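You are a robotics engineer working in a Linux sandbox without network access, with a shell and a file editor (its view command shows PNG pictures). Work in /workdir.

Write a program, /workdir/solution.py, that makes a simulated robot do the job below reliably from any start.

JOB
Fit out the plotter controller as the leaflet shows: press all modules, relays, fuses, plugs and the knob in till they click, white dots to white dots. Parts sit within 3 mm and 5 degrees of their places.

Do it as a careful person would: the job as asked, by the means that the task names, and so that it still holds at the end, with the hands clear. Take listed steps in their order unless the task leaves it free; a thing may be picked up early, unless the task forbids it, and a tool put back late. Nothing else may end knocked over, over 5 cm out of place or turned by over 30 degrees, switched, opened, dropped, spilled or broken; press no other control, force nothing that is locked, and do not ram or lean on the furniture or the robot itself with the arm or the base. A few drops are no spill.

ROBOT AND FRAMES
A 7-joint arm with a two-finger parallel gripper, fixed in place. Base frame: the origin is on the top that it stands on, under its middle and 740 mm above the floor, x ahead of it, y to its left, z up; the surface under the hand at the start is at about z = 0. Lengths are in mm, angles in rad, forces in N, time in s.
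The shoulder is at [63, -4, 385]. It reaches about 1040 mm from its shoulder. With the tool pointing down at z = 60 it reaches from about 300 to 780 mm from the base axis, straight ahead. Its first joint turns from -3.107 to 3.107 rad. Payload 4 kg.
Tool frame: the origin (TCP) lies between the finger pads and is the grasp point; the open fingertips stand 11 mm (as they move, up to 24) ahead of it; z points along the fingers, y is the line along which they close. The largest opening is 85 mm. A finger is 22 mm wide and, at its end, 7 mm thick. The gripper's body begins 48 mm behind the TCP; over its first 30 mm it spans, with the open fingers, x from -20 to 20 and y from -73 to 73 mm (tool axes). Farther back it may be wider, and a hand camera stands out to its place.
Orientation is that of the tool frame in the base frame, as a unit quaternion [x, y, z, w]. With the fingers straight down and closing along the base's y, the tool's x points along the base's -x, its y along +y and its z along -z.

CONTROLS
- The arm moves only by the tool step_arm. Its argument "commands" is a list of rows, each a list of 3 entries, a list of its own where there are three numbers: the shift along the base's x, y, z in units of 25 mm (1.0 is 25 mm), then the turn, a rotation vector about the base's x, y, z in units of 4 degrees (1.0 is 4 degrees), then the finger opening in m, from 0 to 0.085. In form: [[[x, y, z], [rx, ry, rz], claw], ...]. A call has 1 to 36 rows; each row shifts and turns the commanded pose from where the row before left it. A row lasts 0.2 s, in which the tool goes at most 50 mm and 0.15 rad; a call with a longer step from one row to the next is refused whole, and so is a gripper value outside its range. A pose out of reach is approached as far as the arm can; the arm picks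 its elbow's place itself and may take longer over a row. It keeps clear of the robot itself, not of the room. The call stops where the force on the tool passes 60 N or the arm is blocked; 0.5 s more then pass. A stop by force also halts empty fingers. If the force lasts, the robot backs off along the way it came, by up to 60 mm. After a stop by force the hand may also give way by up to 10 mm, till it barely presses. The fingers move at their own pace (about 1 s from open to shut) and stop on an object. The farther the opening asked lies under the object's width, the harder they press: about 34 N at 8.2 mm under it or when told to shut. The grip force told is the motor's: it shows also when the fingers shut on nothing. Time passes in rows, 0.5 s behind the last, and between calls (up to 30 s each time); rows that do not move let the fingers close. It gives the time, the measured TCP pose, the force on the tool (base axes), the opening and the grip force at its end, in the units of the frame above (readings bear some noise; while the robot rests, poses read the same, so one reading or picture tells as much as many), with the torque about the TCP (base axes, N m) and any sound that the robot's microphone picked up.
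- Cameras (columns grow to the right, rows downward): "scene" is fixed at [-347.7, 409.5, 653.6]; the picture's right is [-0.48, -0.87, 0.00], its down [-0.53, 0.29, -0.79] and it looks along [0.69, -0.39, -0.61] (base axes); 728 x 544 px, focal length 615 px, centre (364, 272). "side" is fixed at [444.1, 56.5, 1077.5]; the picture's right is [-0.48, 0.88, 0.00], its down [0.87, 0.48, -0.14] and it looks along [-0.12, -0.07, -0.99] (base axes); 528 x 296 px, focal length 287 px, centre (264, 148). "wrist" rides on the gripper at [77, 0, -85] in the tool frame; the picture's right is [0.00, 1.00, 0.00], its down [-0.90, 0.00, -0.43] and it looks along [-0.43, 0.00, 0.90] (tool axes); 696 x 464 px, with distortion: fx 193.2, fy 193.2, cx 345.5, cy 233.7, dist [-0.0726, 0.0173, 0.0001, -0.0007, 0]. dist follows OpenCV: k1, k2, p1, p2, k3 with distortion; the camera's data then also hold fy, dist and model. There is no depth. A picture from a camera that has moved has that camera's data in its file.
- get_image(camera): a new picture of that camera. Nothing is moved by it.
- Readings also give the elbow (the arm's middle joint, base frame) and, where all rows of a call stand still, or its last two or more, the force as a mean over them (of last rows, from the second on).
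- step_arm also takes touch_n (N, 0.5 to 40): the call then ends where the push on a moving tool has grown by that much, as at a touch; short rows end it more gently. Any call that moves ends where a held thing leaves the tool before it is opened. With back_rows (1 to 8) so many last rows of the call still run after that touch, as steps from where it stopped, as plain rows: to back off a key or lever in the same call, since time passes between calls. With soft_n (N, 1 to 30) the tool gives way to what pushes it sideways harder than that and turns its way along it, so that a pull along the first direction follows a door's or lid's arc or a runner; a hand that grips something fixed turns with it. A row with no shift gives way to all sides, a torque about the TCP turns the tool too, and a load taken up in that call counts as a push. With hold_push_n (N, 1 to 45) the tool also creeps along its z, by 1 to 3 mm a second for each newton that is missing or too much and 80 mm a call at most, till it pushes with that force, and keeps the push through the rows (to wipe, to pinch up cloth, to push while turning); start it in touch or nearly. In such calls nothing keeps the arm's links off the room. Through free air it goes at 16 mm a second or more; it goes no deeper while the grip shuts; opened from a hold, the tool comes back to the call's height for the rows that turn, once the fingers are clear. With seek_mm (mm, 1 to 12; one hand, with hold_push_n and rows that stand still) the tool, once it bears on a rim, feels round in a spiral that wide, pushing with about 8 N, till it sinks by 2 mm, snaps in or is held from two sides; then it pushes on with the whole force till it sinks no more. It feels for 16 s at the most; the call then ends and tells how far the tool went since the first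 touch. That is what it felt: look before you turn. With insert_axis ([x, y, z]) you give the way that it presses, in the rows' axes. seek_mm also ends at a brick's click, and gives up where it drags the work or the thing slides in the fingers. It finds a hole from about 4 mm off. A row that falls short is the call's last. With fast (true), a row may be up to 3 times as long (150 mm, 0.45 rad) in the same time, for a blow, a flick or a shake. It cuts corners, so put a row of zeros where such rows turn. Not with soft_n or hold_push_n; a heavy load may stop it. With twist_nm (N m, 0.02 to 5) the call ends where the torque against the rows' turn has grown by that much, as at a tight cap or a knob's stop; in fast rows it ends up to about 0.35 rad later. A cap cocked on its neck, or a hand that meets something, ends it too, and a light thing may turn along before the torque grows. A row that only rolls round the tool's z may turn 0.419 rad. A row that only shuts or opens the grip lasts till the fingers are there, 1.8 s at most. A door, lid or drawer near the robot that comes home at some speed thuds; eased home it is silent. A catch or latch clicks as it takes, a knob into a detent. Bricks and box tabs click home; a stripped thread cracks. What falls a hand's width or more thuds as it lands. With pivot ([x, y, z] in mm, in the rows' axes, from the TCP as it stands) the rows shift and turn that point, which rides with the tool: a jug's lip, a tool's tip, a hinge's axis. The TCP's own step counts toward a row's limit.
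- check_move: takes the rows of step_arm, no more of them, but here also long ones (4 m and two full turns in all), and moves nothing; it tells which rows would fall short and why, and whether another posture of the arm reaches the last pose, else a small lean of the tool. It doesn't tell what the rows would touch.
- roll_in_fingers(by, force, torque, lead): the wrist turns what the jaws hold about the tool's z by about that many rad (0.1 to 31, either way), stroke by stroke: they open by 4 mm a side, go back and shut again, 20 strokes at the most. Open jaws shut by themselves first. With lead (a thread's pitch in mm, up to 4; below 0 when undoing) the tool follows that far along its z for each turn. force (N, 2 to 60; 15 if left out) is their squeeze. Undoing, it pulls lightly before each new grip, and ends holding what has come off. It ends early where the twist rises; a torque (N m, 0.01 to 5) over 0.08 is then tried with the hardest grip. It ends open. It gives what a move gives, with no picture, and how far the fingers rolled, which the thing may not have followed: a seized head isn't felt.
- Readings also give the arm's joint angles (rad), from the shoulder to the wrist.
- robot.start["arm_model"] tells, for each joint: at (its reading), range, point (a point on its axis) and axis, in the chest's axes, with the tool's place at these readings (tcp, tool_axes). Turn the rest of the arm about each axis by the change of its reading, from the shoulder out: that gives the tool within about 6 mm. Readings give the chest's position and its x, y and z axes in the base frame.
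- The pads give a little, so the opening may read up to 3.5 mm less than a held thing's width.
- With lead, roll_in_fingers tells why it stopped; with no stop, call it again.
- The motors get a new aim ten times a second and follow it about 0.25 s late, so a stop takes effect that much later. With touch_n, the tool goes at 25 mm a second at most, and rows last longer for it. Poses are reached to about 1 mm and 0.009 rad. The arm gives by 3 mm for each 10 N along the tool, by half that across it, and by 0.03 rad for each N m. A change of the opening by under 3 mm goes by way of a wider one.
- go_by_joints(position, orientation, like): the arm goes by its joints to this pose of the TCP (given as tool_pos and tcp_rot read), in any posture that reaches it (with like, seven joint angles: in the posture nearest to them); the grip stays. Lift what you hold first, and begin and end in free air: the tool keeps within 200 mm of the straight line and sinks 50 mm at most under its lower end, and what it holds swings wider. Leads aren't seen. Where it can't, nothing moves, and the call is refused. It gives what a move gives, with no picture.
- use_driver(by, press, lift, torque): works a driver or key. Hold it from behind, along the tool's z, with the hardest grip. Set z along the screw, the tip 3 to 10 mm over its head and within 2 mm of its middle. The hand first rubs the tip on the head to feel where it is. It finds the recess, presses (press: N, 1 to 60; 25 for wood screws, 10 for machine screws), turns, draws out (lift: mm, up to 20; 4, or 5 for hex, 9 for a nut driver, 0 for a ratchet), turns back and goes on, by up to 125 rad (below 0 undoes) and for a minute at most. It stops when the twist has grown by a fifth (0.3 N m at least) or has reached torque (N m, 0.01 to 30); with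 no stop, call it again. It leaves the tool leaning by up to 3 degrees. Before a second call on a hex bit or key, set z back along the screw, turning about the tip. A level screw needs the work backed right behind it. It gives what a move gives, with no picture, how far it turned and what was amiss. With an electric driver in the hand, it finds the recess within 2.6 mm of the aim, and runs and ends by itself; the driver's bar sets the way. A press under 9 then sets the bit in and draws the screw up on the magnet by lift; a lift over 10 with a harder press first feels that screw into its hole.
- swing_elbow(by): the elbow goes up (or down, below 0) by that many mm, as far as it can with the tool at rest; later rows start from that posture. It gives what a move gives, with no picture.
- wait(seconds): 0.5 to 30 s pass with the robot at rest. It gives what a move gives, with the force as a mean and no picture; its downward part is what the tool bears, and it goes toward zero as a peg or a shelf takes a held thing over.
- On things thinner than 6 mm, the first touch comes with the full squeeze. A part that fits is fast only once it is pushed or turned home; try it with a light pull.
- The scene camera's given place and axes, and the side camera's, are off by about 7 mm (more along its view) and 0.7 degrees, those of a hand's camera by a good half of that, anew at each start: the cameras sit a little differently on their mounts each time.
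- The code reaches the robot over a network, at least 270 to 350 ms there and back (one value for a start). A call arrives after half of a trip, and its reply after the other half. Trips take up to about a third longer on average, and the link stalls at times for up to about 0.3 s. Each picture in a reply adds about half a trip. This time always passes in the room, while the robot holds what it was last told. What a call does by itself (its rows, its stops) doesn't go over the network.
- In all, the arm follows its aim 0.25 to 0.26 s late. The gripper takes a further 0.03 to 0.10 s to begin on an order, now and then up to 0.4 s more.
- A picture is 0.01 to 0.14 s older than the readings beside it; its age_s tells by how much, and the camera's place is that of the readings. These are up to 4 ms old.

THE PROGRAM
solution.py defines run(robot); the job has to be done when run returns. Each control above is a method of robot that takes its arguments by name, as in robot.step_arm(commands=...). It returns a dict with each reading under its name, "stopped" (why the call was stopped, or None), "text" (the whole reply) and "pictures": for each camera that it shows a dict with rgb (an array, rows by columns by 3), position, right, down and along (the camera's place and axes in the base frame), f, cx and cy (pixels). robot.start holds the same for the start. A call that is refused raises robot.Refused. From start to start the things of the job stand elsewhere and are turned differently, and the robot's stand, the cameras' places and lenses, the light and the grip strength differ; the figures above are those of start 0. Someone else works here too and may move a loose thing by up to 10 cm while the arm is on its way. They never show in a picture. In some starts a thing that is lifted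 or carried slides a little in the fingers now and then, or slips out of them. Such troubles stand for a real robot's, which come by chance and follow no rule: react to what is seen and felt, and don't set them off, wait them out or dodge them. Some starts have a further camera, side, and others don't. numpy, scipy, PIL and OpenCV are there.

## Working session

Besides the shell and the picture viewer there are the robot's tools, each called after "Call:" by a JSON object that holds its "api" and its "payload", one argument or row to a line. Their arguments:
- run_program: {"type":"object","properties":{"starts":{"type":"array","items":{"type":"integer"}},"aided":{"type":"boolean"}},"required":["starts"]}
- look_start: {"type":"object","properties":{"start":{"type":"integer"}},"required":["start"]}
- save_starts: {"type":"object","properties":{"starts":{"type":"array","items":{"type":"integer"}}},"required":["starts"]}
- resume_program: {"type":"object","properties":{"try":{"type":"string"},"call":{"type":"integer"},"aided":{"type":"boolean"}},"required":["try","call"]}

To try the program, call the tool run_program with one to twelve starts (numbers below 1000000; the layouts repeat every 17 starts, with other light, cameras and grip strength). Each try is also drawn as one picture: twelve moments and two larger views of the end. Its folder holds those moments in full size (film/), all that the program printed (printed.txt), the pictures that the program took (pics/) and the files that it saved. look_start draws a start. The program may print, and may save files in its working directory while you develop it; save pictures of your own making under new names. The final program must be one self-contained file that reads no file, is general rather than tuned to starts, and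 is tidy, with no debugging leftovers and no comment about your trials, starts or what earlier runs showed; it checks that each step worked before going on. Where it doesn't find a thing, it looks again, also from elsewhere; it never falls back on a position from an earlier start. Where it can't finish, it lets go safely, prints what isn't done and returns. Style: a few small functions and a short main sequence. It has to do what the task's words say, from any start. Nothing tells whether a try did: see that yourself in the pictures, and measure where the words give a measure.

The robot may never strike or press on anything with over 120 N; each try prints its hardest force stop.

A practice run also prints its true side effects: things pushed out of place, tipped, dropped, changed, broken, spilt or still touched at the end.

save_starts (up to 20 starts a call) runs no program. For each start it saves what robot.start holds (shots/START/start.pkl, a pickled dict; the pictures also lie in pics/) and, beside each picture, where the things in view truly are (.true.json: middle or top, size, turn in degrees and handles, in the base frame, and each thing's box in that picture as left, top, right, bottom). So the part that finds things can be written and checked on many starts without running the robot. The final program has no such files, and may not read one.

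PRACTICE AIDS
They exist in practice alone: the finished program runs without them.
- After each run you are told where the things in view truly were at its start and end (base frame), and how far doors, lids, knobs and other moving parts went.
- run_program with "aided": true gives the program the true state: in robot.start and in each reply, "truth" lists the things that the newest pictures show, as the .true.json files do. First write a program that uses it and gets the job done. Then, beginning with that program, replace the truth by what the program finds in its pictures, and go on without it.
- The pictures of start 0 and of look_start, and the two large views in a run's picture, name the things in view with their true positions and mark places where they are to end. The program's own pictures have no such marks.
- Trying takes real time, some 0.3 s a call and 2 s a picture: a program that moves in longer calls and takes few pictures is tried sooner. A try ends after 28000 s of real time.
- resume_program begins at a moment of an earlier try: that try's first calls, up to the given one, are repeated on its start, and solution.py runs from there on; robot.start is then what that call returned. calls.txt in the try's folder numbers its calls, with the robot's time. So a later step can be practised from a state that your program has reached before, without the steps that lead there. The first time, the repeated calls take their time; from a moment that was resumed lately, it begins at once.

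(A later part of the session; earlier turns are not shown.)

```bash
cd /workdir; cat src/a_base.py src/b_things.py
```

```text
"""Fits out the plotter controller: finds each part, stands it up if need be, and presses it into its socket.

Lengths are in mm, forces in N and angles in degrees, except for joint angles. A pose is a 4 x 4 matrix.
"""
import contextlib
import copy
import functools
import itertools
from dataclasses import dataclass, field

import cv2
import numpy as np
from scipy import ndimage
from scipy.optimize import least_squares
from scipy.spatial.transform import Rotation

X, Y, Z = np.eye(3)


class Setback(Exception):
    """A step did not work out; the caller looks again and tries anew."""


class NoWay(Setback):
    """The arm cannot get there."""


# ---------------------------------------------------------------- geometry

def unit(v):
    return v / np.maximum(np.linalg.norm(v, axis=-1, keepdims=True), 1e-9)


def make_pose(axes, origin):
    axes, origin = np.asarray(axes, float), np.asarray(origin, float)
    pose = np.zeros(np.broadcast_shapes(axes.shape[:-2], origin.shape[:-1]) + (4, 4))
    pose[..., :3, :3], pose[..., :3, 3], pose[..., 3, 3] = axes, origin, 1
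    return pose


def shift(by):
    return make_pose(np.eye(3), by)


def turn(axis, degrees=1.0):
    vectors = np.radians(degrees)[..., None] * np.asarray(axis, float)
    axes = Rotation.from_rotvec(vectors.reshape(-1, 3)).as_matrix()
    return make_pose(axes.reshape(vectors.shape + (3,)), np.zeros(3))


def flat_pose(place):
    """The pose on the table for (x, y, yaw)."""
    place = np.asarray(place, float)
    return shift(place * (1, 1, 0)) @ turn(Z, place[..., 2])


def nudged(pose, step):
    """The pose shifted by step[:3] and turned about its own origin by step[3:], both in base axes."""
    return make_pose(turn(step[3:])[:3, :3] @ pose[:3, :3], pose[:3, 3] + step[:3])


def step_between(start, goal):
    spin = Rotation.from_matrix(goal[:3, :3] @ start[:3, :3].T).as_rotvec(degrees=True)
    return np.r_[goal[:3, 3] - start[:3, 3], spin]


def apply(pose, points):
    return np.asarray(points, float) @ np.swapaxes(pose[..., :3, :3], -1, -2) + pose[..., None, :3, 3]


def heading(v):
    return np.degrees(np.arctan2(v[..., 1], v[..., 0]))


def grid(*axes):
    return np.stack(np.meshgrid(*axes, indexing='ij'), -1).reshape(-1, len(axes)).astype(float)


inverse = np.linalg.inv


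def heights(poses, halves):
    """The lowest and highest levels of boxes."""
    reach = (np.abs(poses[..., 2, :3]) * halves).sum(-1)
    return poses[..., 2, 3] - reach, poses[..., 2, 3] + reach


@dataclass
class Boxes:
    """Oriented boxes, for telling what would touch what."""
    poses: np.ndarray
    halves: np.ndarray

    def __add__(self, other):
        return Boxes(np.concatenate([self.poses, other.poses]), np.concatenate([self.halves, other.halves]))

    def above(self, level):
        """The boxes that reach above the level."""
        tall = heights(self.poses, self.halves)[1] > level
        return Boxes(self.poses[tall], self.halves[tall])

    def distances(self, points):
        """From each point to each box."""
        axes, origins = self.poses[:, :3, :3], self.poses[:, :3, 3]
        local = np.tensordot(points, axes, (-1, 1)) - np.einsum('bi,bij->bj', origins, axes)
        outside = np.abs(local) - self.halves
        return np.linalg.norm(np.maximum(outside, 0), axis=-1) + np.minimum(outside.max(-1), 0)

    def gaps(self, movers, poses, limit):
        """For each pose of the movers, their least gap to these boxes, up to the limit."""
        placed = poses[:, None] @ movers.poses
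        near = self.distances(placed[..., :3, 3]) < np.linalg.norm(movers.halves, axis=1)[:, None] + limit
        near &= heights(placed, movers.halves)[0][..., None] < heights(self.poses, self.halves)[1] + limit
        pose, mover, box = np.nonzero(near)
        relative = inverse(self.poses)[box] @ placed[pose, mover]
        own = np.swapaxes(relative[:, :3, :3], 1, 2)
        axes = np.concatenate([np.broadcast_to(np.eye(3), own.shape), own]
                              + [unit(np.cross(own, edge) + 1e-6) for edge in (X, Y, Z)], 1)
        apart = (np.abs(axes @ relative[:, :3, 3:]) - np.abs(axes) @ self.halves[box, :, None]
                 - np.abs(axes @ relative[:, :3, :3]) @ movers.halves[mover, :, None])
        least = np.full(len(poses), float(limit))
        np.minimum.at(least, pose, apart[..., 0].max(1, initial=-np.inf))
        return least


def box(material, x, y, z, round_about=-1):
    """A solid; each span is (from, to) or a half width about zero. It is a cylinder if given an axis."""
    spans = [span if isinstance(span, tuple) else (-span, span) for span in (x, y, z)]
    return material, np.sort(spans), round_about


def about(middle, half):
    return middle - half, middle + half


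def ring(material, x, y, half_x, half_y, wall, z):
    return ([box(material, about(x + side * (half_x - wall / 2), wall / 2), about(y, half_y), z) for side in (-1, 1)]
            + [box(material, about(x, half_x), about(y + side * (half_y - wall / 2), wall / 2), z) for side in (-1, 1)])


def disc(material, x, y, radius, z):
    return box(material, about(x, radius), about(y, radius), z, 2)


class Model:
    """A rigid thing made of boxes and cylinders."""

    def __init__(self, solids):
        names, spans, round_about = zip(*solids)
        self.solids, self.spans, self.round_about = solids, np.array(spans, float), np.array(round_about)
        self.materials, self.made_of = np.unique(names, return_inverse=True)
        self.low, self.high = self.spans[..., 0].min(0), self.spans[..., 1].max(0)
        self.middle, self.radius = (self.low + self.high) / 2, np.linalg.norm(self.high - self.low) / 2

    def shifted(self, by):
        return [(name, spans + np.array(by)[:, None], axis) for name, spans, axis in self.solids]

    def boxes(self, pose=np.eye(4), margin=0.0):
        return Boxes(pose @ shift(self.spans.mean(2)), np.ptp(self.spans, axis=2) / 2 + margin)

    def hull(self, pose=np.eye(4), margin=0.0):
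        return Boxes(pose @ shift([self.middle]), np.array([(self.high - self.low) / 2 + margin]))

    def cast(self, origin, rays):
        """For unit rays from one point: how far they go, and the face hit (3 * material + axis; -1 for none)."""
        rays, ends = np.float32(rays + 1e-7), np.float32(self.spans - origin[:, None])
        grazing = (ends[..., 0] * ends[..., 1]).sum(1)
        solid, ray = np.nonzero(ends.mean(2) @ rays.T > np.where(grazing > 0, np.abs(grazing) ** 0.5, -np.inf)[:, None])
        (low, high), ways = ends.T.take(solid, 2), rays.T.take(ray, 1)
        enter, leave = np.minimum(low / ways, high / ways), np.maximum(low / ways, high / ways)
        for axis in set(self.round_about) - {-1}:
            across = np.ix_([axis - 1, axis - 2], self.round_about[solid] == axis)
            (u, v), (du, dv) = (low[across] + high[across]) / 2, ways[across]
            inside = (du * du + dv * dv) * (high[across][0] - u) ** 2 - (u * dv - v * du) ** 2
            root = np.sign(inside) * np.sqrt(np.abs(inside))
            enter[across], leave[across] = ((u * du + v * dv + side * root) / (du * du + dv * dv) for side in (-1, 1))
        reach = enter.max(0)
        hits = np.flatnonzero((reach < leave.min(0)) & (reach > 0))
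        hits = hits[np.argsort(-reach[hits])]
        depth, face = np.full(len(rays), np.inf, np.float32), np.full(len(rays), -1)
        depth[ray[hits]], face[ray[hits]] = reach[hits], 3 * self.made_of[solid[hits]] + enter[:, hits].argmax(0)
        return depth, face

# ---------------------------------------------------------------- what the things look like

COLOURS = dict(table=(130, 151, 166), wood=(200, 184, 156), grey=(95, 97, 105), white=(215, 215, 215),
               black=(25, 25, 27), pcb=(38, 98, 62), print=(100, 130, 108), ink=(35, 60, 45), green=(55, 150, 80),
               orange=(205, 110, 50), red=(175, 55, 55), yellow=(210, 175, 55), blue=(45, 90, 175),
               purple=(90, 50, 125), metal=(150, 148, 148), gold=(150, 125, 75), screen=(35, 38, 42), text=(115, 140, 190))
COLOURS.update({'dark ' + name: 0.75 * np.array(COLOURS[name]) for name in ('green', 'orange')})

LEAFLET_LEAN = turn(X, 60)
LEAFLET = Model([box('white', 210, (0, 300), (-2, 0))]
                + [box(name, x, y, (0, 0.1)) for name, x, y in (
                    ('ink', (-190, -115), (198, 238)), ('ink', (-78, 26), (22, 77)), ('ink', (77, 176), (12, 79)),
                    ('print', (-86, -14), (195, 232)), ('print', (2, 66), (184, 216)), ('print', (114, 190), (195, 235)),
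                    ('print', (-200, -132), (99, 150)), ('print', (-65, 182), (99, 161)), ('print', (-200, -101), (10, 75)))])
LEAFLET_STAND = Model([box('white', 210, (3, 155), (0, 3))])
BIN = Model([box('white', (-305, 0), (0, 462), (0, 78))])
BIN_SIGHT = Model([box('white', (-6, 0), (0, 462), (0, 75)), box('white', (-150, 0), (0, 6), (0, 75)),
                   box('table', (-5, 22), (-40, 440), (-1, 0)), box('table', (-100, 22), (-40, 5), (-1, 0))])
WALLS = Model([box('wall', (-500, 1300), (480, 700), (0, 1500)), box('wall', (1070, 1300), (-600, 700), (0, 1500))])
TABLE = Model([box('table', 2000, 2000, (-50, 0))])
SURVEY = np.array([(130 + 240 * i, -200 + 140 * side * (-1) ** i, 0) for i in range(4) for side in (1, -1)])

TRAY_TOP = 9.0
TRAY_SIGHT = Model([box('wood', 115, 120, (0, TRAY_TOP)), box('table', 135, 140, (-1, 0))])
WORKPLACE = Model([box('wood', about(x, 115), 120, (0, TRAY_TOP)) for x in (-262, 262)]
                  + [box('pcb', 85, about(15, 75), (0, 20)), box('table', (-410, 480), (-260, 170), (-1, 0))]
                  + [box('white', 190, about(180 + z * 0.58, 20), about(z, 1)) for z in (35, 100, 165, 230)])
NESTS = ([(x, 78.5, 10.4, 13, 3) for x in (-78, -26, 26, 78)] + [(-55, -5, 22, 11.7, 3), (46, -5, 16.2, 15, 3)],
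         [(x, 78.5, 13, 7, 5) for x in (-78, -26, 26, 78)] + [(-78, 5, 10.5, 7, 5)]
         + [(x, 5, 11.6, 4.7, 6.3) for x in (-10, 50.5)] + [(x, -70, 9.3, 10.8, 4) for x in (-70, -10)])
TRAYS = [Model([box('wood', 115, 120, (0, TRAY_TOP))]
               + [wall for *nest, height in nests for wall in ring('grey', *nest, 2.5, (TRAY_TOP, TRAY_TOP + height))])
         for nests in NESTS]


@dataclass(eq=False)
class Kind:
    """A kind of part, with its origin amid the tips of its pins.

    Fitted, it has the board's axes and its origin lies seat above the circuit board. Spins are the turns about its z
    that leave it the same, and rests the (roll, pitch) in which it can lie.
    """
    name: str
    colour: str
    model: Model
    socket: Model
    places: list
    seat: float
    spins: tuple = (0,)
    rests: tuple = ((0, 0), (90, 0), (-90, 0), (0, 90), (0, -90), (180, 0))
    more_handles: tuple = ()


def pins(xs, ys, length):
    return [box('gold', about(x, 0.35), about(y, 0.35), (0, length)) for x in xs for y in ys]


def row(count, pitch=2.54):
    return (np.arange(count) - (count - 1) / 2) * pitch


def plug(name, colour, poles, places):
    half = 2.5 * poles
    return Kind(name, colour, Model(
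        [box(colour, half, 6, (7.9, 22)), box('dark ' + colour, half - 1.5, 3, (0, 7.9))]
        + [disc('black', x, 1, 1.65, (21, 22.02)) for x in row(poles, 5.08)]
        + [box('metal', about(x, 1.9), (-6.02, -5), about(16, 1.9), 1) for x in row(poles, 5.08)]),
        Model(ring(colour, 0, 0, half + 0.9, 4.85, 1.5, (0, 10))), places, 2.9)


def fuse(colour, place):
    return Kind(colour + ' fuse', colour, Model(
        [box(colour, 9.4, 2.4, (6.6, 18.7))] + [box('metal', about(x, 2.4), 0.4, (0, 6.6)) for x in (-4.65, 4.65)]),
        Model([box('black', 9.15, 2.45, (0, 9.2)), box(colour, 13.6, 6.5, (0, 0.02))]), [place], 3.2, (0, 180), ((90, 0),))


MOTOR_PLUG = plug('motor plug', 'green', 4, [(x, 54) for x in (-80, -38, 4, 46)])
POWER_PLUG = plug('power plug', 'orange', 3, [(86, 54)])
DRIVER = Kind('driver', 'purple', Model(
    [box('metal', 6, (-4, 9), (10.3, 21.8)), box('purple', 7.5, 10.15, (8.6, 10.3)),
     disc('white', -3.1, -7.5, 1.9, (10, 10.32)), disc('white', 3.6, -7.6, 1.4, (10, 11.3))]
    + [box('black', about(x, 1.15), 10.1, (6.1, 8.6)) for x in (-6.35, 6.35)] + pins((-6.35, 6.35), row(8), 6.1)),
    Model([box('black', about(x, 1.85), 10.8, (0, 8.2)) for x in (-6.35, 6.35)]
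          + [disc('black', 0, 3, 2.8, (0, 7.5)), disc('white', -3, -14.7, 2.3, (0, 0.02))]),
    [(x, 10) for x in (-80, -38, 4, 46)], 2.1, rests=((0, 0), (96, 0), (-118, 0), (0, 98), (0, -98), (180, 0)),
    more_handles=(box('edges', 7.5, 10.15, (7, 10.3)),))
PROCESSOR = Kind('processor', 'red', Model(
    [box('red', 22.4, 8.9, (12.7, 14.3)), box('metal', (-22.9, -15.4), 3.7, (14.3, 18.3)),
     disc('white', -11, -5, 1.95, (14, 14.32)), box('metal', about(14.4, 2.2), 2, (14.3, 15.8)),
     box('black', about(1.4, 4.5), 4.5, (14.3, 15.3))]
    + [box('black', 18.8, about(y, 1.25), (6.6, 12.7)) for y in (-7.62, 7.62)] + pins(row(15), (-7.62, 7.62), 6.6)),
    Model([box('black', 19.6, about(y, 1.85), (0, 8.1)) for y in (-7.62, 7.62)] + [disc('white', -11, -13.5, 2.3, (0, 0.02))]),
    [(-76, -42)], 1.9, more_handles=(box('edges', 18.8, 8.9, (6.6, 14.3)),))
DISPLAY = Kind('display', 'black', Model(
    [box('grey', 19.8, 13.7, (6, 15.9)), box('screen', 17, (-7, 10.8), (15, 15.92)), disc('white', -14.2, -10.4, 1.9, (15, 15.92))]
    + pins(row(10), [11], 6) + pins(row(4), [-11], 6)),
    Model([box('black', 13.2, about(11, 1.95), (0, 8.1)), box('black', 5.6, about(-11, 1.95), (0, 8.1)),
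           disc('white', -14, -18, 2.3, (0, 0.02))]), [(-18, -42)], 2.4)
RELAY = Kind('relay', 'blue', Model(
    [box('blue', 7.45, 9.3, (6.5, 21.8)), box('white', 7, (5.2, 8.2), (21, 21.82)), box('text', 5.2, (-2.6, -0.4), (21, 21.82))]
    + pins(row(5), [6.5], 6.5) + pins(row(2), [-6.5], 6.5)),
    Model([box('black', 6.95, about(6.5, 1.95), (0, 8.1)), box('black', 3.15, about(-6.5, 1.95), (0, 8.1)),
           box('white', 7.6, about(12, 1.55), (0, 0.02))]), [(56, -44), (88, -44)], 2.3)
KNOB = Kind('knob', 'black', Model([disc('black', 0, 0, 9.1, (0, 15.9)), disc('metal', 0, 0, 8, (15, 16.1))]),
            Model([box('metal', 5.5, 5.5, (0, 6)), disc('metal', 0, 0, 4.3, (6, 10)), disc('metal', 0, 0, 2.9, (10, 22))]),
            [(25, -44)], 12, tuple(range(0, 360, 15)), ((0, 0), (90, 0), (180, 0)))
LEAFLET_ORDER = (MOTOR_PLUG, POWER_PLUG, DRIVER, fuse('yellow', (86, -10)), fuse('red', (86, 22)),
                 PROCESSOR, DISPLAY, RELAY, KNOB)

PCB = 20.0
BOARD_BASE = Model([box('grey', 115, 80, (0, 10)), box('pcb', 105, 70, (10, PCB))])
BOARD = Model(BOARD_BASE.solids + [solid for kind in LEAFLET_ORDER for place in kind.places
                                   for solid in kind.socket.shifted((*place, PCB))])
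BOARD_SIGHTS = [(x, y, PCB) for x, y in ((-70, 40), (70, 40), (70, -40), (-70, -40), (0, 0))]
DOTS = [(x, -4.7, PCB, 2.3) for x in (-83, -41, 1, 43)] + [(-32, -59.9, PCB, 2.3)]
SCREWS = [(x, y, PCB + 0.9, 2.5) for x in (-100, 100) for y in (-65, 65)]
VIAS = [(x, y, PCB, 0.8) for x, y in (
    (-87.3, 39.3), (-43.6, 41.6), (19.1, 40.6), (7.8, 31.3), (34.5, 33.8), (56.9, 40.8), (-67.6, -12), (-56.8, -1.3),
    (-19.8, -5), (3.6, -27.7), (5.7, -33.9), (5.4, -43.1), (-46.3, -48.9), (45, -24.3), (60.7, -14.8), (-97, -27.7),
    (-65.3, 11.1), (-63.7, 20.8))]
MARKS = np.array(DOTS + SCREWS + VIAS)
```

```bash
cd /workdir; cat src/c_arm.py src/h_grasp.py
```

```text
# ---------------------------------------------------------------- the arm and its hand

SHOULDER, UPPER_ARM, FOREARM, WRIST_TO_TCP = np.array([60, 0, 384.8]), 420.8, 314.4, 309.5
CAMERA_MOUNT = shift((76.9, 0, -84.7)) @ turn(Y, -25.5) @ turn(Z, 90)
POINTING_DOWN = turn(Y, 180)
STAND = Model([box('plate', (-90, 120), (-128, 212), (70, 100)), box('foot', (-95, 105), 95, (0, 70)),
               box('column', about(60, 45), 45, (100, 300)), box('pole', about(-52, 30), about(172, 30), (100, 1500)),
               box('flange', about(-52, 44), about(172, 44), (100, 115)), box('head', about(-52, 90), about(172, 90), (790, 1500))])


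def tip_reach(opening):
    """How far the fingertips stand ahead of the TCP."""
    return np.sqrt(57.15 ** 2 - (opening / 2 - 5.2) ** 2) - 32.95


def hand_model(opening, sweep=0.0):
    """The pads exactly, the rest with room to spare, while the fingers open further by sweep."""
    tip, inner = tip_reach(opening), (opening + sweep) / 2
    solids = [box(name, width, (side * opening / 2, side * (inner + thick)), (tip - back, tip - front))
              for name, width, thick, back, front in (('pad', 11, 7, 38, 0), ('finger', 11, 15, 42, 6),
                                                      ('knuckle', 17, 34, 62, 38)) for side in (-1, 1)]
    return Model(solids + [box('links', 22, min(inner + 56, 77), (-100, tip - 56)), box('body', 41, 43, (-215, -92)),
                           box('connector', (-59, -30), 24, (-128, -76)), box('camera', (38, 103), 18, (-128, -76)),
                           box('sensor', (30, 84), 54, (-168, -124))])


class Kinematics:
    def __init__(self, start):
        model = start['arm_model']
        chest = np.array(start['chest position'])
        self.rest, self.axes = np.array(model['at']), unit(np.array(model['axis']))
        self.points, self.limits = np.array(model['point']) + chest, np.array(model['range'])
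        self.tool = make_pose(Rotation.from_matrix(np.transpose(model['tool_axes'])).as_matrix(), model['tcp'] + chest)

    def forward(self, joints):
        """The tool's pose and the joints' places for each row of joint angles."""
        chain, places = np.eye(4), []
        for point, axis, angle in zip(self.points, self.axes, np.degrees(joints - self.rest).T):
            chain = chain @ shift(point) @ turn(axis, angle) @ shift(-point)
            places.append(apply(chain, [point])[:, 0])
        return chain @ self.tool, np.stack(places, 1)

    @staticmethod
    def backward(poses, swivel, flipped):
        """Joint angles with the elbow swung out by swivel, leaving aside the links' small sideways offsets."""
        def euler(m, near):
            angles = np.stack([np.arctan2(m[:, 1, 2], m[:, 0, 2]), np.arccos(np.clip(m[:, 2, 2], -1, 1)),
                               np.arctan2(m[:, 2, 1], -m[:, 2, 0])], 1)
            other = np.cos(angles[:, 0] - near) < 0
            angles[other] = angles[other] * (1, -1, 1) + (np.pi, 0, np.pi)
            return (angles + np.pi) % (2 * np.pi) - np.pi

        wrist = poses[:, :3, 3] - WRIST_TO_TCP * poses[:, :3, 2] - SHOULDER
        span, bearing = np.linalg.norm(wrist, axis=1), heading(wrist)
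        bend = np.arccos(np.clip((span ** 2 - UPPER_ARM ** 2 - FOREARM ** 2) / (2 * UPPER_ARM * FOREARM), -1, 1))
        lean = np.arccos(wrist[:, 2] / span) - np.arctan2(FOREARM * np.sin(bend), UPPER_ARM + FOREARM * np.cos(bend))
        upper = turn(unit(wrist), swivel) @ turn(Z, bearing) @ turn(Y, np.degrees(lean))
        hand = np.swapaxes(upper @ turn(Y, np.degrees(bend)), 1, 2) @ poses @ turn(Z, 180)
        return np.c_[euler(upper, np.radians(bearing)) * (1, 1, -1), bend, euler(hand, np.pi * flipped) * (-1, 1, -1)]

    def pulled(self, joints, pose):
        """The posture near these joint angles that comes closest to the pose."""
        for _ in range(12):
            here, *moved = self.forward(joints + np.r_[np.zeros((1, 7)), 1e-3 * np.eye(7)])[0]
            weights = np.repeat((1, 5), 3)
            slopes = np.transpose([step_between(here, there) * weights for there in moved]) * 1e3
            step = slopes.T @ np.linalg.solve(slopes @ slopes.T + 400 * np.eye(6), step_between(here, pose) * weights)
            joints = np.clip(joints + step / max(1, 4 * np.abs(step).max()), *(self.limits + (0.06, -0.06)).T)
            joints[3] = max(joints[3], 0.3)
        return joints

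    def slack(self, joints):
        """How far the tightest joint is from its end, or the elbow from being stretched."""
        room = np.minimum(joints - self.limits[:, 0], self.limits[:, 1] - joints)
        room[..., 3] = np.minimum(2 * room[..., 3], joints[..., 3] - 0.25)
        return room.min(-1)

    @staticmethod
    def link_gaps(places, obstacles):
        """How far the links stay from the obstacles, and the wrist from the shoulder."""
        share = np.linspace(0.2, 1, 7)[:, None, None]
        beads = np.concatenate([places[:, a] + share * (places[:, b] - places[:, a]) for a, b in ((1, 3), (3, 5), (5, 6))])
        column = SHOULDER * (1, 1, 0) + np.clip(beads[13:, :, 2:], 100, SHOULDER[2]) * Z
        return np.minimum(obstacles.above(50).distances(beads).min((0, 2)) - 52, np.linalg.norm(beads[13:] - column, axis=2).min(0) - 115)

    def postures(self, paths, obstacles, current):
        """For each path of poses, the cost of the best posture along it (inf for none) and its first joint angles."""
        costs, chosen = np.full(len(paths), np.inf), np.zeros((len(paths), 7))
        if not len(paths):
            return costs, chosen
        for swivel, flipped in itertools.product((0, 12, -12, 25, -25, 40, -40, 55, -55, 70, -70), (0, 1)):
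            joints = self.backward(paths.reshape(-1, 4, 4), swivel, flipped).reshape(len(paths), -1, 7)
            slack = self.slack(joints).min(1)
            nimble = np.hypot(np.sin(joints[..., 5]), 0.5 * np.cos(joints[..., 4])).min(1)
            cost = (abs(swivel) / 40 + 0.05 * np.abs(joints[:, 0] - current).max(1)
                    + 5 * np.maximum(0.3 - slack, 0) + 5 * np.maximum(0.35 - nimble, 0))
            smooth = np.abs(np.diff(joints, axis=1)).max((1, 2), initial=0) < 0.7
            rows = np.flatnonzero((slack > 0.08) & smooth & (cost < costs))
            if len(rows):
                gaps = self.link_gaps(self.forward(joints[rows].reshape(-1, 7))[1], obstacles)
                rows = rows[gaps.reshape(len(rows), -1).min(1) > 15]
                costs[rows], chosen[rows] = cost[rows], joints[rows, 0]
        return costs, chosen

    def route(self, start, goal, hand, obstacles):
        """Postures from start to goal such that turning the joints evenly between them touches nothing."""
        def gaps(joints):
            poses, places = self.forward(joints)
            return np.minimum(obstacles.gaps(hand, poses, 18), self.link_gaps(places, obstacles) + 8)

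        nodes = [start, goal]
        for joints, pose in zip((start, goal), self.forward(np.array(nodes))[0]):
            outward = unit((pose[:3, 3] - SHOULDER) * (1, 1, 0))
            for by in (40 * Z, 110 * Z, 260 * Z, -90 * pose[:3, 2], 120 * (outward + Z), 120 * (Z - outward)):
                nodes.append(self.pulled(joints, shift(by) @ pose))
            nodes += [np.r_[np.radians(heading(outward)), 0.1, 0, 1.5, other[4:]] for other in (start, goal)]
        nodes += [np.r_[0.7 * joints[0], joints[1:]] for joints in nodes]
        nodes = np.array(nodes)
        lengths = np.abs(nodes[:, None] - nodes).max(2) + 0.3 * np.abs(nodes[:, None] - nodes).sum(2) + 0.5
        needed = np.full(len(nodes), 17.0)
        needed[:2] = gaps(nodes[:2]) - 2
        reached, queue = {}, [(0.0, [0])]
        while queue and 1 not in reached:
            queue.sort(key=lambda entry: -entry[0] - (entry[1][-1] != 1) * lengths[entry[1][-1], 1])
            length, path = queue.pop()
            a, b = ([0] + path)[-2:]
            if b in reached:
                continue
            share = np.linspace(0, 1, int(12 * lengths[a, b]))
            if (gaps(nodes[a] + share[:, None] * (nodes[b] - nodes[a])) >= min(needed[a], needed[b])).all():
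                reached[b] = path
                queue += [(length + lengths[b, c], path + [c]) for c in range(len(nodes)) if c not in reached]
        if 1 not in reached:
            raise NoWay('no free way for the arm')
        return [joints for a, b in itertools.pairwise(nodes[reached[1]]) for joints in self.legs(a, b)]

    def legs(self, start, goal):
        """Splits a joint move until the tool neither strays far from the straight line nor sinks."""
        way = self.forward(np.linspace(start, goal, 15))[0][:, :3, 3]
        if np.abs(way - np.linspace(way[0], way[-1], 15)).max() < 110 and way[:, 2].min() > way[[0, -1], 2].min() - 30:
            return [goal]
        return self.legs(start, (start + goal) / 2) + self.legs((start + goal) / 2, goal)


class Arm:
    """Moves the robot and keeps its newest readings. The pose of a held part is given in the tool's frame."""

    def __init__(self, robot):
        self.robot, self.kinematics = robot, Kinematics(robot.start)
        self.mount, self.gains, self.held = CAMERA_MOUNT, np.ones(3), None
        self.read(robot.start)
        self.aim, self.asked = self.pose, min(self.opening, 85.0)

    def read(self, reply):
        self.pose = make_pose(Rotation.from_quat(reply['tcp_rot']).as_matrix(), reply['tool_pos'])
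        self.joints, self.opening = np.array(reply['joint angles']), reply['grip_width']
        self.force = np.array(reply.get('mean force', reply['ft_force']))
        self.stopped = reply['stopped']
        self.clicked = any(line.startswith('heard') and ('snap' in line or 'click' in line) for line in reply['text'].splitlines())
        if self.stopped:
            self.aim = self.pose
        if self.held and (self.opening < 2.5 or 'left the tool' in (self.stopped or '')):
            name, self.held = self.held.kind.name, None
            raise Setback(f'the {name} slipped out of the fingers')

    def send(self, steps, **options):
        rows = [[(step[:3] / 25).tolist(), (step[3:] / 4).tolist(), float(self.asked) / 1000] for step in steps]
        self.read(self.robot.step_arm(commands=rows, **options))

    def glide(self, goal, pace=12.0, rest=1, **options):
        """Goes straight to the goal, by pace mm a row."""
        step = step_between(self.aim, goal)
        count = int(min(max(np.linalg.norm(step[:3]) / pace, np.linalg.norm(step[3:]) / 4), 34 - rest)) + 1
        self.aim = goal
        self.send([step / count] * count + [np.zeros(6)] * rest, **options)

    def settle(self, goal, **options):
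        """Goes to the goal and corrects what the fingertips miss it by."""
        self.glide(nudged(self.aim, step_between(self.pose, goal)), rest=2, **options)
        for _ in range(6):
            if np.abs(apply(goal, [25 * Z]) - apply(self.pose, [25 * Z])).max() < 0.45 or self.stopped:
                break
            self.glide(nudged(self.aim, 0.6 * step_between(self.pose, goal)))

    def set_fingers(self, opening):
        self.asked = np.clip(opening, 0, 85)
        self.send([np.zeros(6)] * 3)

    def hand(self):
        boxes = hand_model(self.opening).boxes()
        return boxes + self.held.kind.model.hull(self.held.pose) if self.held else boxes

    def travel(self, pose, joints, obstacles):
        goal = self.kinematics.pulled(joints, pose)
        for joints in self.kinematics.route(self.joints, goal, self.hand(), obstacles):
            aim = self.kinematics.forward(joints[None])[0][0]
            try:
                reply = self.robot.go_by_joints(position=aim[:3, 3].tolist(), like=joints.tolist(),
                                                orientation=Rotation.from_matrix(aim[:3, :3]).as_quat().tolist())
            except self.robot.Refused as refusal:
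                raise NoWay(str(refusal))
            self.aim = aim
            self.read(reply)
            if self.stopped:
                raise Setback(self.stopped)

    def look(self):
        picture = self.robot.get_image(camera='wrist')['pictures']['wrist']
        return View({**picture, 'rgb': picture['rgb'] * self.gains}, self.opening, self.mount, self.joints)



# ---------------------------------------------------------------- choosing a grasp

HOVER = shift(45 * Z)
WIDE, NARROW = 11.0, 6.0
STEEPEST = 76


@dataclass
class Grasp:
    """The tool's pose in the part's frame, and the part's width between the pads."""
    hold: np.ndarray
    width: float


def lean_of(rise):
    """By how much the tool leans from pointing straight down, for the upward part of its z."""
    return np.degrees(np.arccos(np.clip(-rise, -1, 1)))


@functools.cache
def holds(kind):
    """All ways to hold a part by its first solid or further handles: tool poses, widths, areas under a pad, costs."""
    found = []
    half_turn, pitch, side, depth = grid((0, 180), np.arange(-180, 180, 7.5), range(-12, 13, 2), np.arange(-14, 9, 0.7)).T
    for (_, spans, _), axis in itertools.product((kind.model.solids[0], *kind.more_handles), (0, 1)):
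        middle, size = spans.mean(1), np.ptp(spans, axis=1)
        tips = shift(middle) @ turn(Z, half_turn + 90 * (1 - axis)) @ turn(Y, 180 + pitch) @ shift(np.c_[side, 0 * side, depth])
        face = apply(inverse(tips), middle + size * np.insert(grid(row(12, 1 / 12), row(12, 1 / 12)), axis, 0, 1))
        area = (np.clip(11.5 - np.abs(face[..., 0]), 0, 1) * np.clip(0.5 - face[..., 2], 0, 1)).mean(1) * size.prod() / size[axis]
        poses, good = tips @ shift(-tip_reach(size[axis]) * Z), area > 20
        proud = [solid for solid in kind.model.solids if np.abs(solid[1][axis] - middle[axis]).max() > size[axis] / 2 + 0.6]
        if proud:
            good[good] = Model(proud).boxes().gaps(Model(hand_model(size[axis]).solids[:2]).boxes(), poses[good], 1) >= 1
        costs = 12 / np.sqrt(area + 1) + np.abs(side) / 20
        found.append([each[good] for each in (poses, np.full(len(area), size[axis]), area, costs)])
    return [np.concatenate(each) for each in zip(*found)]


def access(arm, poses, hand, obstacles):
    """For each pose, the cost of coming straight down to it (inf if it cannot be done) and the posture above it."""
    costs, postures = np.full(len(poses), np.inf), np.zeros((len(poses), 7))
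    rows, gaps = np.flatnonzero(lean_of(poses[:, 2, 2]) < STEEPEST), np.full(len(poses), 4.0)
    for lift in (0, 12, 45):
        gaps[rows] = np.minimum(gaps[rows], obstacles.gaps(hand, shift(lift * Z) @ poses[rows], 4))
        rows = rows[gaps[rows] > 0.8]
    strains, postures[rows] = arm.kinematics.postures(np.stack([HOVER @ poses[rows], poses[rows]], 1), obstacles, arm.joints)
    costs[rows] = 0.4 * strains + 0.5 / gaps[rows] + lean_of(poses[rows, 2, 2]) / 50
    return costs, postures


def choose_grasp(arm, part, goals, obstacles, firm=False):
    """The best Grasp, if there is one, to carry the part to one of the goals; a firm one will do for pressing it in."""
    poses, widths, areas, costs = holds(part.kind)
    ends = (part.pose @ turn(Z, part.kind.spins), WIDE), (np.reshape(goals, (-1, 4, 4)), NARROW)
    first, last = (lean_of(choices[:, 2, :3] @ poses[:, :3, 2].T).min(0, initial=180) for choices, _ in ends)
    usable = (first < STEEPEST) & ((last < 32) & (areas > 35) if firm else last < STEEPEST)
    bounds = np.where(usable, costs + (first + last) / 50 + 0.6, np.inf)
    best, least = None, np.inf
    for some, width in itertools.product(np.array_split(np.argsort(bounds), len(bounds) // 60), np.unique(widths)):
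        rows = some[(widths[some] == width) & (bounds[some] < least)]
        totals = costs[rows]
        for choices, sweep in ends:
            if len(rows):
                extra, _ = access(arm, (choices @ poses[rows, None]).reshape(-1, 4, 4), hand_model(width, sweep).boxes(), obstacles)
                totals = totals + extra.reshape(len(rows), -1).min(1)
                rows, totals = rows[totals < least], totals[totals < least]
        if len(rows):
            best, least = Grasp(poses[rows[totals.argmin()]], width), totals.min()
    return best


def lay_bys(bench, kind, obstacles):
    """Lists of poses to put a part down in for a new grasp, from the most useful to the least."""
    model, places = kind.model, bench.free_spots()
    sides = [rest for rest in kind.rests if sum(rest) % 180]
    if (0, 0) in kind.rests:
        yield ways_to_lie(model, [(0, 0)], places, 30)
        lean, lying = 52.5, np.array(ways_to_lie(model, sides, places, 30))
    else:
        # A fuse cannot stand. Lying on top of a fitted driver, it can be taken from the side with the whole of the pads.
        tops = [apply(part.pose, [(0, 2.5, 21.8)])[0] for part in bench.fitted if part.kind is DRIVER] or places
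        lean, lying = 67.5, np.array(ways_to_lie(model, sides, tops, 15)) @ shift(-2.7 * Z)
    tools = (shift(apply(lying, [model.spans[0].mean(1)])[:, 0] + 5 * Z) @ turn(Z, heading(lying[:, :3, 2]))
             @ turn(Y, lean) @ POINTING_DOWN @ shift(-22 * Z))
    yield lying[np.isfinite(access(bench.arm, tools, hand_model(np.ptp(model.spans[0, 0]), WIDE).boxes(), obstacles)[0])]
    yield ways_to_lie(model, sides, places, 30)
    yield ways_to_lie(model, [(180, 0)], places, 30)
```

```bash
cd /workdir; cat src/g_bench.py src/i_job.py
```

```text
# ---------------------------------------------------------------- the bench and what is on it

class Bench:
    """What is known about the workplace, and the ways to look at it. Its frame starts at the bin and at the leaflet."""

    def __init__(self, arm):
        self.arm, self.loose, self.fitted, self.trays = arm, [], [], []
        self.furniture, self.board, self.frame = [], None, None
        self.unseen = TABLE.boxes(shift(290 * Z))
        self.board_views, self.last_seen = [], None

    def things(self, without=None):
        """The models and poses of what lies on the table."""
        things = [(part.kind.model, part.pose) for part in self.loose + self.fitted if part is not without]
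        return things + list(zip(TRAYS, self.trays)) + ([] if self.board is None else [(BOARD, self.board)])

    def obstacles(self, without=None, margin=1.0):
        boxes = STAND.boxes() + TABLE.boxes()
        for model, pose in self.furniture:
            boxes += model.hull(pose, 6) if model is LEAFLET else model.boxes(pose, (4, 4, 1))
        for model, pose in self.things(without):
            boxes += model.boxes(pose, 0 if model is BOARD else margin * (1 - np.abs(pose[2, :3])))
        return boxes

    def look(self, without=None):
        view = self.arm.look()
        view.things += self.things(without)
        view.mask(STAND, np.eye(4))
        return view

    def look_at(self, target, distance, slant, earlier=()):
        """A view of the target from about that far and that slant, and from another side than the earlier views."""
        arm, solid = self.arm, self.obstacles()
        obstacles = solid + self.unseen
        yaw, tilt, bearing, zenith, stretch = grid(range(0, 360, 20), (-35, -20, 0, 20), (-90, -40, 0, 40, 90, 180),
                                                   (10, 25, 40, 55), (1, 1.25, 1.6, 2.1, 3)).T
        toward = (turn(Z, yaw + bearing) @ turn(Y, -zenith))[:, :3, 2]
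        axes = (turn(Z, yaw) @ turn(Y, tilt) @ POINTING_DOWN)[:, :3, :3]
        eyes = target + distance * stretch[:, None] * toward
        poses = make_pose(axes, eyes - axes @ arm.mount[:3, 3])
        right, down, along = np.einsum('ni,nij->jn', -toward, axes @ arm.mount[:3, :3])
        costs = 4 * np.log(stretch) + np.abs(zenith - slant) / 25 + np.abs(bearing) / 200
        for view in earlier:
            costs += 4 * np.exp(-(np.linalg.norm(toward - unit(view.camera[:3, 3] - target), axis=1) * 45 / slant) ** 2)
        rows = np.flatnonzero((np.abs(right) < 0.7 * along) & (down > -0.75 * along) & (down < 0.02 * along))
        for some in np.array_split(rows[np.argsort(costs[rows])], 25):
            sight = target + np.linspace(0.3, 1, 15)[:, None, None] * (eyes[some] - target)
            some = some[(obstacles.gaps(arm.hand(), poses[some], 15) >= 15) & (solid.distances(sight).min((0, 2)) > 8)]
            strains, postures = arm.kinematics.postures(poses[some, None], obstacles, arm.joints)
            total = costs[some] + strains + 0.5 * np.abs(postures - arm.joints).max(1)
            for best in np.argsort(total)[:min(2, np.isfinite(total).sum())]:
                with contextlib.suppress(NoWay):
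                    arm.travel(poses[some[best]], postures[best], obstacles)
                    return self.look()
        raise NoWay('no place to look from')

    def look_over(self, targets, distance, slant, vary=False):
        """Views of those targets that can be seen; with vary, each from another side."""
        views = []
        for target in targets:
            with contextlib.suppress(NoWay):
                views.append(self.look_at(target, distance, slant, views if vary else ()))
        if not views:
            raise NoWay('no place to look from')
        return views

    def place_furniture(self, views, workplace):
        leaflet = find_leaflet(views, workplace)
        corner = find_bin(views, leaflet)
        self.frame = leaflet @ shift(apply(inverse(leaflet), [corner[:3, 3]])[0] * X)
        self.furniture = [(LEAFLET, leaflet @ LEAFLET_LEAN), (LEAFLET_STAND, leaflet), (BIN, corner),
                          (WALLS, make_pose(leaflet[:3, :3], corner[:3, 3]))]
        self.trays = [find_tray(views, workplace, side) for side in (-1, 1)]

    def explore(self):
        """Finds the furniture, the trays and the board, and calibrates the hand's camera on the board's marks."""
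        arm = self.arm
        views = [View(arm.robot.start['pictures']['scene']), arm.look()]
        arm.glide(shift((360 - arm.pose[2, 3]) * Z) @ arm.aim, pace=30)
        workplace = find_workplace(views + [arm.look()])
        self.furniture = [(WALLS, workplace @ shift((-450, -180, 0)))]
        views = self.look_over(apply(workplace, [-280 * X, 280 * X, 0 * X]), 450, 10)
        self.board = find_board(views, workplace)
        self.place_furniture(views, workplace)
        self.unseen = TABLE.boxes(shift(30 * Z))
        self.board_views = self.look_over(apply(self.board, BOARD_SIGHTS), 140, 30, vary=True)
        board, mount, marks = fit_marks(self.board_views, self.board, arm.mount, calibrate=True)
        if len(marks) < 30:
            raise Setback('the board was not found')
        self.board, arm.mount, gains = board, mount, white_balance(views, self.furniture[0][1])
        for view in views + self.board_views:
            view.camera, view.rgb = view.tool @ mount, view.rgb * gains
        arm.gains = arm.gains * gains
        self.place_furniture(views, workplace)

    def check_board(self, view):
        """Makes sure of the board's pose, looking further if this view does not bear it out; tells whether it did."""
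        board, _, marks = fit_marks([view], self.board, self.arm.mount)
        if len(marks) >= 5 and np.abs(apply(board, marks) - apply(self.board, marks)).max() < 1.2:
            return True
        views = self.look_over(apply(self.board, BOARD_SIGHTS[::2]), 170, 20, vary=True)
        board, _, marks = fit_marks(views, self.board, self.arm.mount)
        if len(marks) < 14:
            board, _, marks = fit_marks(views, find_board(views, self.board), self.arm.mount)
        if len(marks) < 14:
            raise Setback('the board was not found')
        for part in self.fitted:
            part.pose = board @ inverse(self.board) @ part.pose
        self.board = board
        return False

    def missing(self, colour):
        known = [part.kind for part in self.loose + self.fitted]
        return [kind for kind in LEAFLET_ORDER if kind.colour == colour and known.count(kind) < len(kind.places)]

    def is_taken(self, spot, colour):
        """Whether a known part accounts for that colour at the spot."""
        return any(part.kind.model.hull(part.pose).distances(spot)[0] < (9 if colour in (part.kind.colour, 'black') else -2)
                   for part in self.loose + self.fitted)

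    def off_board(self, views):
        """The views without the board and the furniture."""
        views = [copy.copy(view) for view in views]
        for view, (model, pose) in itertools.product(views, self.furniture + [(BOARD, self.board)]):
            view.mask(model, pose)
        for view, part in itertools.product(views, self.fitted):
            view.mask(part.kind.model, part.pose)
        return views

    def inspect(self, spot, colour):
        """Looks closely at a spot of that colour, from more sides while in doubt, and notes the part that is there."""
        beyond = BOARD_BASE.hull(self.board).distances(spot * (1, 1, 0) + 10 * Z)[0]
        floors = [0] * int(beyond > -8) + [PCB, PCB + 15] * int(beyond < 0)
        views = self.look_over([spot] * 3, 100, 35, vary=True)
        if beyond > 0:
            closer = spots(self.off_board(views), shift(spot * (1, 1, 0)), ((-60, 61), (-60, 61), (4, 21)))
            spot = min((point for _, hue, point in closer if hue == colour and np.linalg.norm(point - spot) < 28),
                       key=lambda point: np.linalg.norm(point - spot), default=spot)
        kinds = [kind for kind in LEAFLET_ORDER if kind.colour == colour]
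        part, floor = max(((recognise(kind, views, spot, floor), floor) for kind in kinds for floor in floors),
                          key=lambda pair: pair[0].match)
        while len(views) < 5 and part.match > 0.35 and (part.match < 0.6 or part.lead < 3):
            views.append(self.look_at(part.middle, 100, 45, views))
            part = recognise(part.kind, views, part.middle, floor)
        if part.match > 0.5 and part.kind in self.missing(colour) and not self.is_taken(part.middle, None):
            self.loose.append(part)

    def follow_up(self, found, colours):
        for colour in colours:
            for spot in [spot for _, hue, spot in found if hue == colour and not self.is_taken(spot, colour)][:7]:
                if self.missing(colour) and not self.is_taken(spot, colour):
                    with contextlib.suppress(NoWay):
                        self.inspect(spot, colour)

    def search_table(self, colours, targets=None):
        views = self.look_over(apply(self.frame, SURVEY) if targets is None else targets, 250, 15)
        for number, (model, tray) in enumerate(zip(TRAYS, self.trays)):
            patches = [Patch(view, tray[:3, 3], 220, 2) for view in views if np.linalg.norm((view.camera - tray)[:3, 3]) < 380]
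            if len(patches) > 1:
                self.trays[number] = refine(model, tray, patches, FLAT, (3, 3, 2, 2, 2, 2))[0]
        self.follow_up(spots(self.off_board(views), self.frame, ((0, 1070), (-520, 170), (4, 21))), colours)

    def search_board(self, colour):
        """Looks for a part that fell onto the board, from the places where it was seen empty."""
        views = []
        for earlier in self.board_views:
            self.arm.travel(earlier.tool, earlier.joints, self.obstacles() + self.unseen)
            views.append(self.look())
            for part in self.fitted:
                views[-1].mask(part.kind.model, part.pose)
        self.follow_up(spots(views, self.board, ((-140, 141), (-105, 106), (12, 45)), self.board_views), [colour])

    def search(self, kind):
        """Looks for a part that is not accounted for: where one was last seen, on the board, then everywhere."""
        self.arm.set_fingers(85)
        if self.last_seen is not None:
            self.search_table([kind.colour], [self.last_seen * (1, 1, 0) + step for step in (60 * X, 60 * Y, -40 * (X + Y))])
        if kind in self.missing(kind.colour):
            self.search_board(kind.colour)
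        if kind in self.missing(kind.colour):
            self.search_table([kind.colour], apply(self.frame, SURVEY + np.random.uniform(-70, 70, 3) * (1, 1, 0)))

    def free_spots(self):
        """Open places on the table or a tray, where the hand can lean any way."""
        areas = [apply(self.frame, grid(range(60, 1000, 15), range(-460, 0, 15), [0]))]
        areas += [apply(tray, grid(range(-85, 86, 15), range(-90, 91, 15), [TRAY_TOP])) for tray in self.trays]
        room = np.concatenate([self.obstacles().above(area[0, 2] + 1).distances(area).min(1) for area in areas])
        points = np.concatenate(areas)
        scores = (np.minimum(room, 60) + np.minimum(self.obstacles().above(50).distances(points).min(1), 200) / 5
                  - np.abs(np.hypot(*(points - SHOULDER)[:, :2].T) - 480) / 6
                  - np.linalg.norm(points - self.arm.pose[:3, 3], axis=1) / 40)
        best = points[scores.argmax()]
        return [best, points[(scores - 100 * (np.linalg.norm(points - best, axis=1) < 150)).argmax()]]

    def seats(self, kind):
        """The poses in which a part of this kind may still be fitted."""
        poses = [self.board @ shift((*place, PCB + kind.seat)) for place in kind.places]
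        return [pose @ turn(Z, spin) for pose in poses for spin in kind.spins
                if all(np.linalg.norm((part.pose - pose)[:3, 3]) > 8 for part in self.fitted)]


# ---------------------------------------------------------------- handling the parts

class Fitter:
    """Picks parts up, puts them down and presses them in."""

    def __init__(self, bench):
        self.bench, self.arm, self.grasp, self.margin = bench, bench.arm, None, 1.0

    def hover(self, choices, sweep, without=None):
        """Takes the hand above the handiest of the part's poses, and returns that pose."""
        obstacles, tools = self.bench.obstacles(without, self.margin), np.reshape(choices, (-1, 4, 4)) @ self.grasp.hold
        costs, postures = access(self.arm, tools, hand_model(self.grasp.width, sweep).boxes(), obstacles)
        for best in np.argsort(costs)[:min(4, np.isfinite(costs).sum())]:
            with contextlib.suppress(NoWay):
                self.arm.travel(HOVER @ tools[best], postures[best], self.bench.obstacles() + self.bench.unseen)
                return choices[best]
        raise NoWay('the place is out of reach')

    def pick_up(self, part, grasp):
        arm, bench, model, self.grasp = self.arm, self.bench, part.kind.model, grasp
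        arm.set_fingers(grasp.width + WIDE)
        pose = self.hover(part.pose @ turn(Z, part.kind.spins), WIDE, part)
        bench.loose.remove(part)
        arm.glide(shift(25 * Z) @ pose @ grasp.hold, touch_n=6)
        patches = [Patch(bench.look(), part.middle, model.radius + 8, 0.5)]
        found = Part(part.kind, refine(model, pose, patches, FLAT[:2], (1.5, 1, 1, 0.7, 0.7, 0.5))[0])
        if match_of(model, found.pose, patches) < 0.35 or np.linalg.norm(found.middle - part.middle) > 3:
            raise Setback(f'the {part.kind.name} is no longer where it was')
        pose = shift((found.middle - part.middle) / 2) @ pose
        arm.settle(pose @ grasp.hold, touch_n=6)
        if np.linalg.norm(step_between(arm.pose, pose @ grasp.hold)[:3]) > 2:
            raise Setback('the fingers met something')
        arm.set_fingers(0)
        if not -3.5 < arm.opening - grasp.width < 2.2:
            raise Setback('the fingers did not close on the part')
        planned = inverse(grasp.hold)
        miss = apply(inverse(arm.pose) @ pose, [model.middle]) - apply(planned, [model.middle])
        arm.held = Part(part.kind, shift(miss[0] * (1, 0, 1)) @ planned)
        arm.glide(HOVER @ arm.aim)

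    def let_go(self):
        arm = self.arm
        arm.held = None
        if arm.asked == 0:
            arm.set_fingers(max(arm.opening - 0.5, self.grasp.width) + NARROW)
        arm.glide(HOVER @ arm.aim)

    def put_down(self, goals):
        arm, part = self.arm, self.arm.held
        pose = self.hover(goals, NARROW)
        arm.settle(shift(8 * Z) @ pose @ inverse(part.pose), touch_n=6)
        arm.glide(shift(-10 * Z) @ arm.aim, pace=0.8, touch_n=2.5)
        miss = step_between(pose, arm.pose @ part.pose)[:3]
        self.bench.loose.append(Part(part.kind, shift(miss * (1, 1, 0)) @ pose))
        self.let_go()

    def press_in(self):
        arm, bench, part = self.arm, self.bench, self.arm.held
        seat = self.hover(bench.seats(part.kind), NARROW)
        if not bench.check_board(bench.look()):
            seat = self.hover(bench.seats(part.kind), NARROW)
        stroke = part.kind.socket.high[2] - part.kind.seat + 3
        above = shift(stroke * Z) @ seat @ inverse(part.pose)
        arm.settle(above, touch_n=8)
        arm.glide(shift(-(stroke + 9) * Z) @ arm.aim, pace=1.0, touch_n=20)
        if not arm.clicked:
            arm.glide(shift(4 * Z) @ arm.aim)
            arm.send([np.zeros(6)] * 20, hold_push_n=22, seek_mm=5, insert_axis=[0, 0, -1])
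        if not arm.clicked:
            raise Setback(f'the {part.kind.name} did not click')
        bench.fitted.append(Part(part.kind, seat))
        self.let_go()

    def recover(self):
        """After a setback: gets the hand empty and clear."""
        self.bench.last_seen = self.arm.pose[:3, 3]
        if self.arm.held:
            self.arm.glide(HOVER @ self.arm.aim)
            for goals in lay_bys(self.bench, self.arm.held.kind, self.bench.obstacles()):
                with contextlib.suppress(NoWay):
                    return self.put_down(goals)
        self.let_go()

    def advance(self, part):
        """Fits the part or, if no grasp allows that, moves it to where it is easier to take."""
        obstacles = self.bench.obstacles(part, self.margin)
        if grasp := choose_grasp(self.arm, part, self.bench.seats(part.kind), obstacles, firm=True):
            self.pick_up(part, grasp)
            return self.press_in()
        for goals in lay_bys(self.bench, part.kind, obstacles):
            if grasp := choose_grasp(self.arm, part, goals, obstacles):
                self.pick_up(part, grasp)
                return self.put_down(goals)
        self.bench.loose.insert(0, self.bench.loose.pop(self.bench.loose.index(part)))
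        raise NoWay(f'no way to grasp the {part.kind.name}')

    def fit_all(self, kind):
        """Fills the sockets of this kind, as far as it can."""
        bench = self.bench
        for _ in range(8 + 4 * len(kind.places)):
            if not bench.seats(kind):
                return
            try:
                if kind in bench.missing(kind.colour):
                    bench.search(kind)
                parts = [part for part in bench.loose if part.kind is kind]
                if not parts:
                    return
                self.advance(parts[-1])
            except Setback as setback:
                print(setback)
                with contextlib.suppress(Setback):
                    self.recover()


def run(robot):
    bench = Bench(Arm(robot))
    fitter = Fitter(bench)
    bench.explore()
    bench.search_table([*HUES, 'black'])
    for kind in LEAFLET_ORDER:
        fitter.fit_all(kind)
    bench.arm.glide(shift(80 * Z) @ bench.arm.aim)
    for kind in LEAFLET_ORDER:
        if bench.seats(kind):
            print('Not fitted:', kind.name)
```

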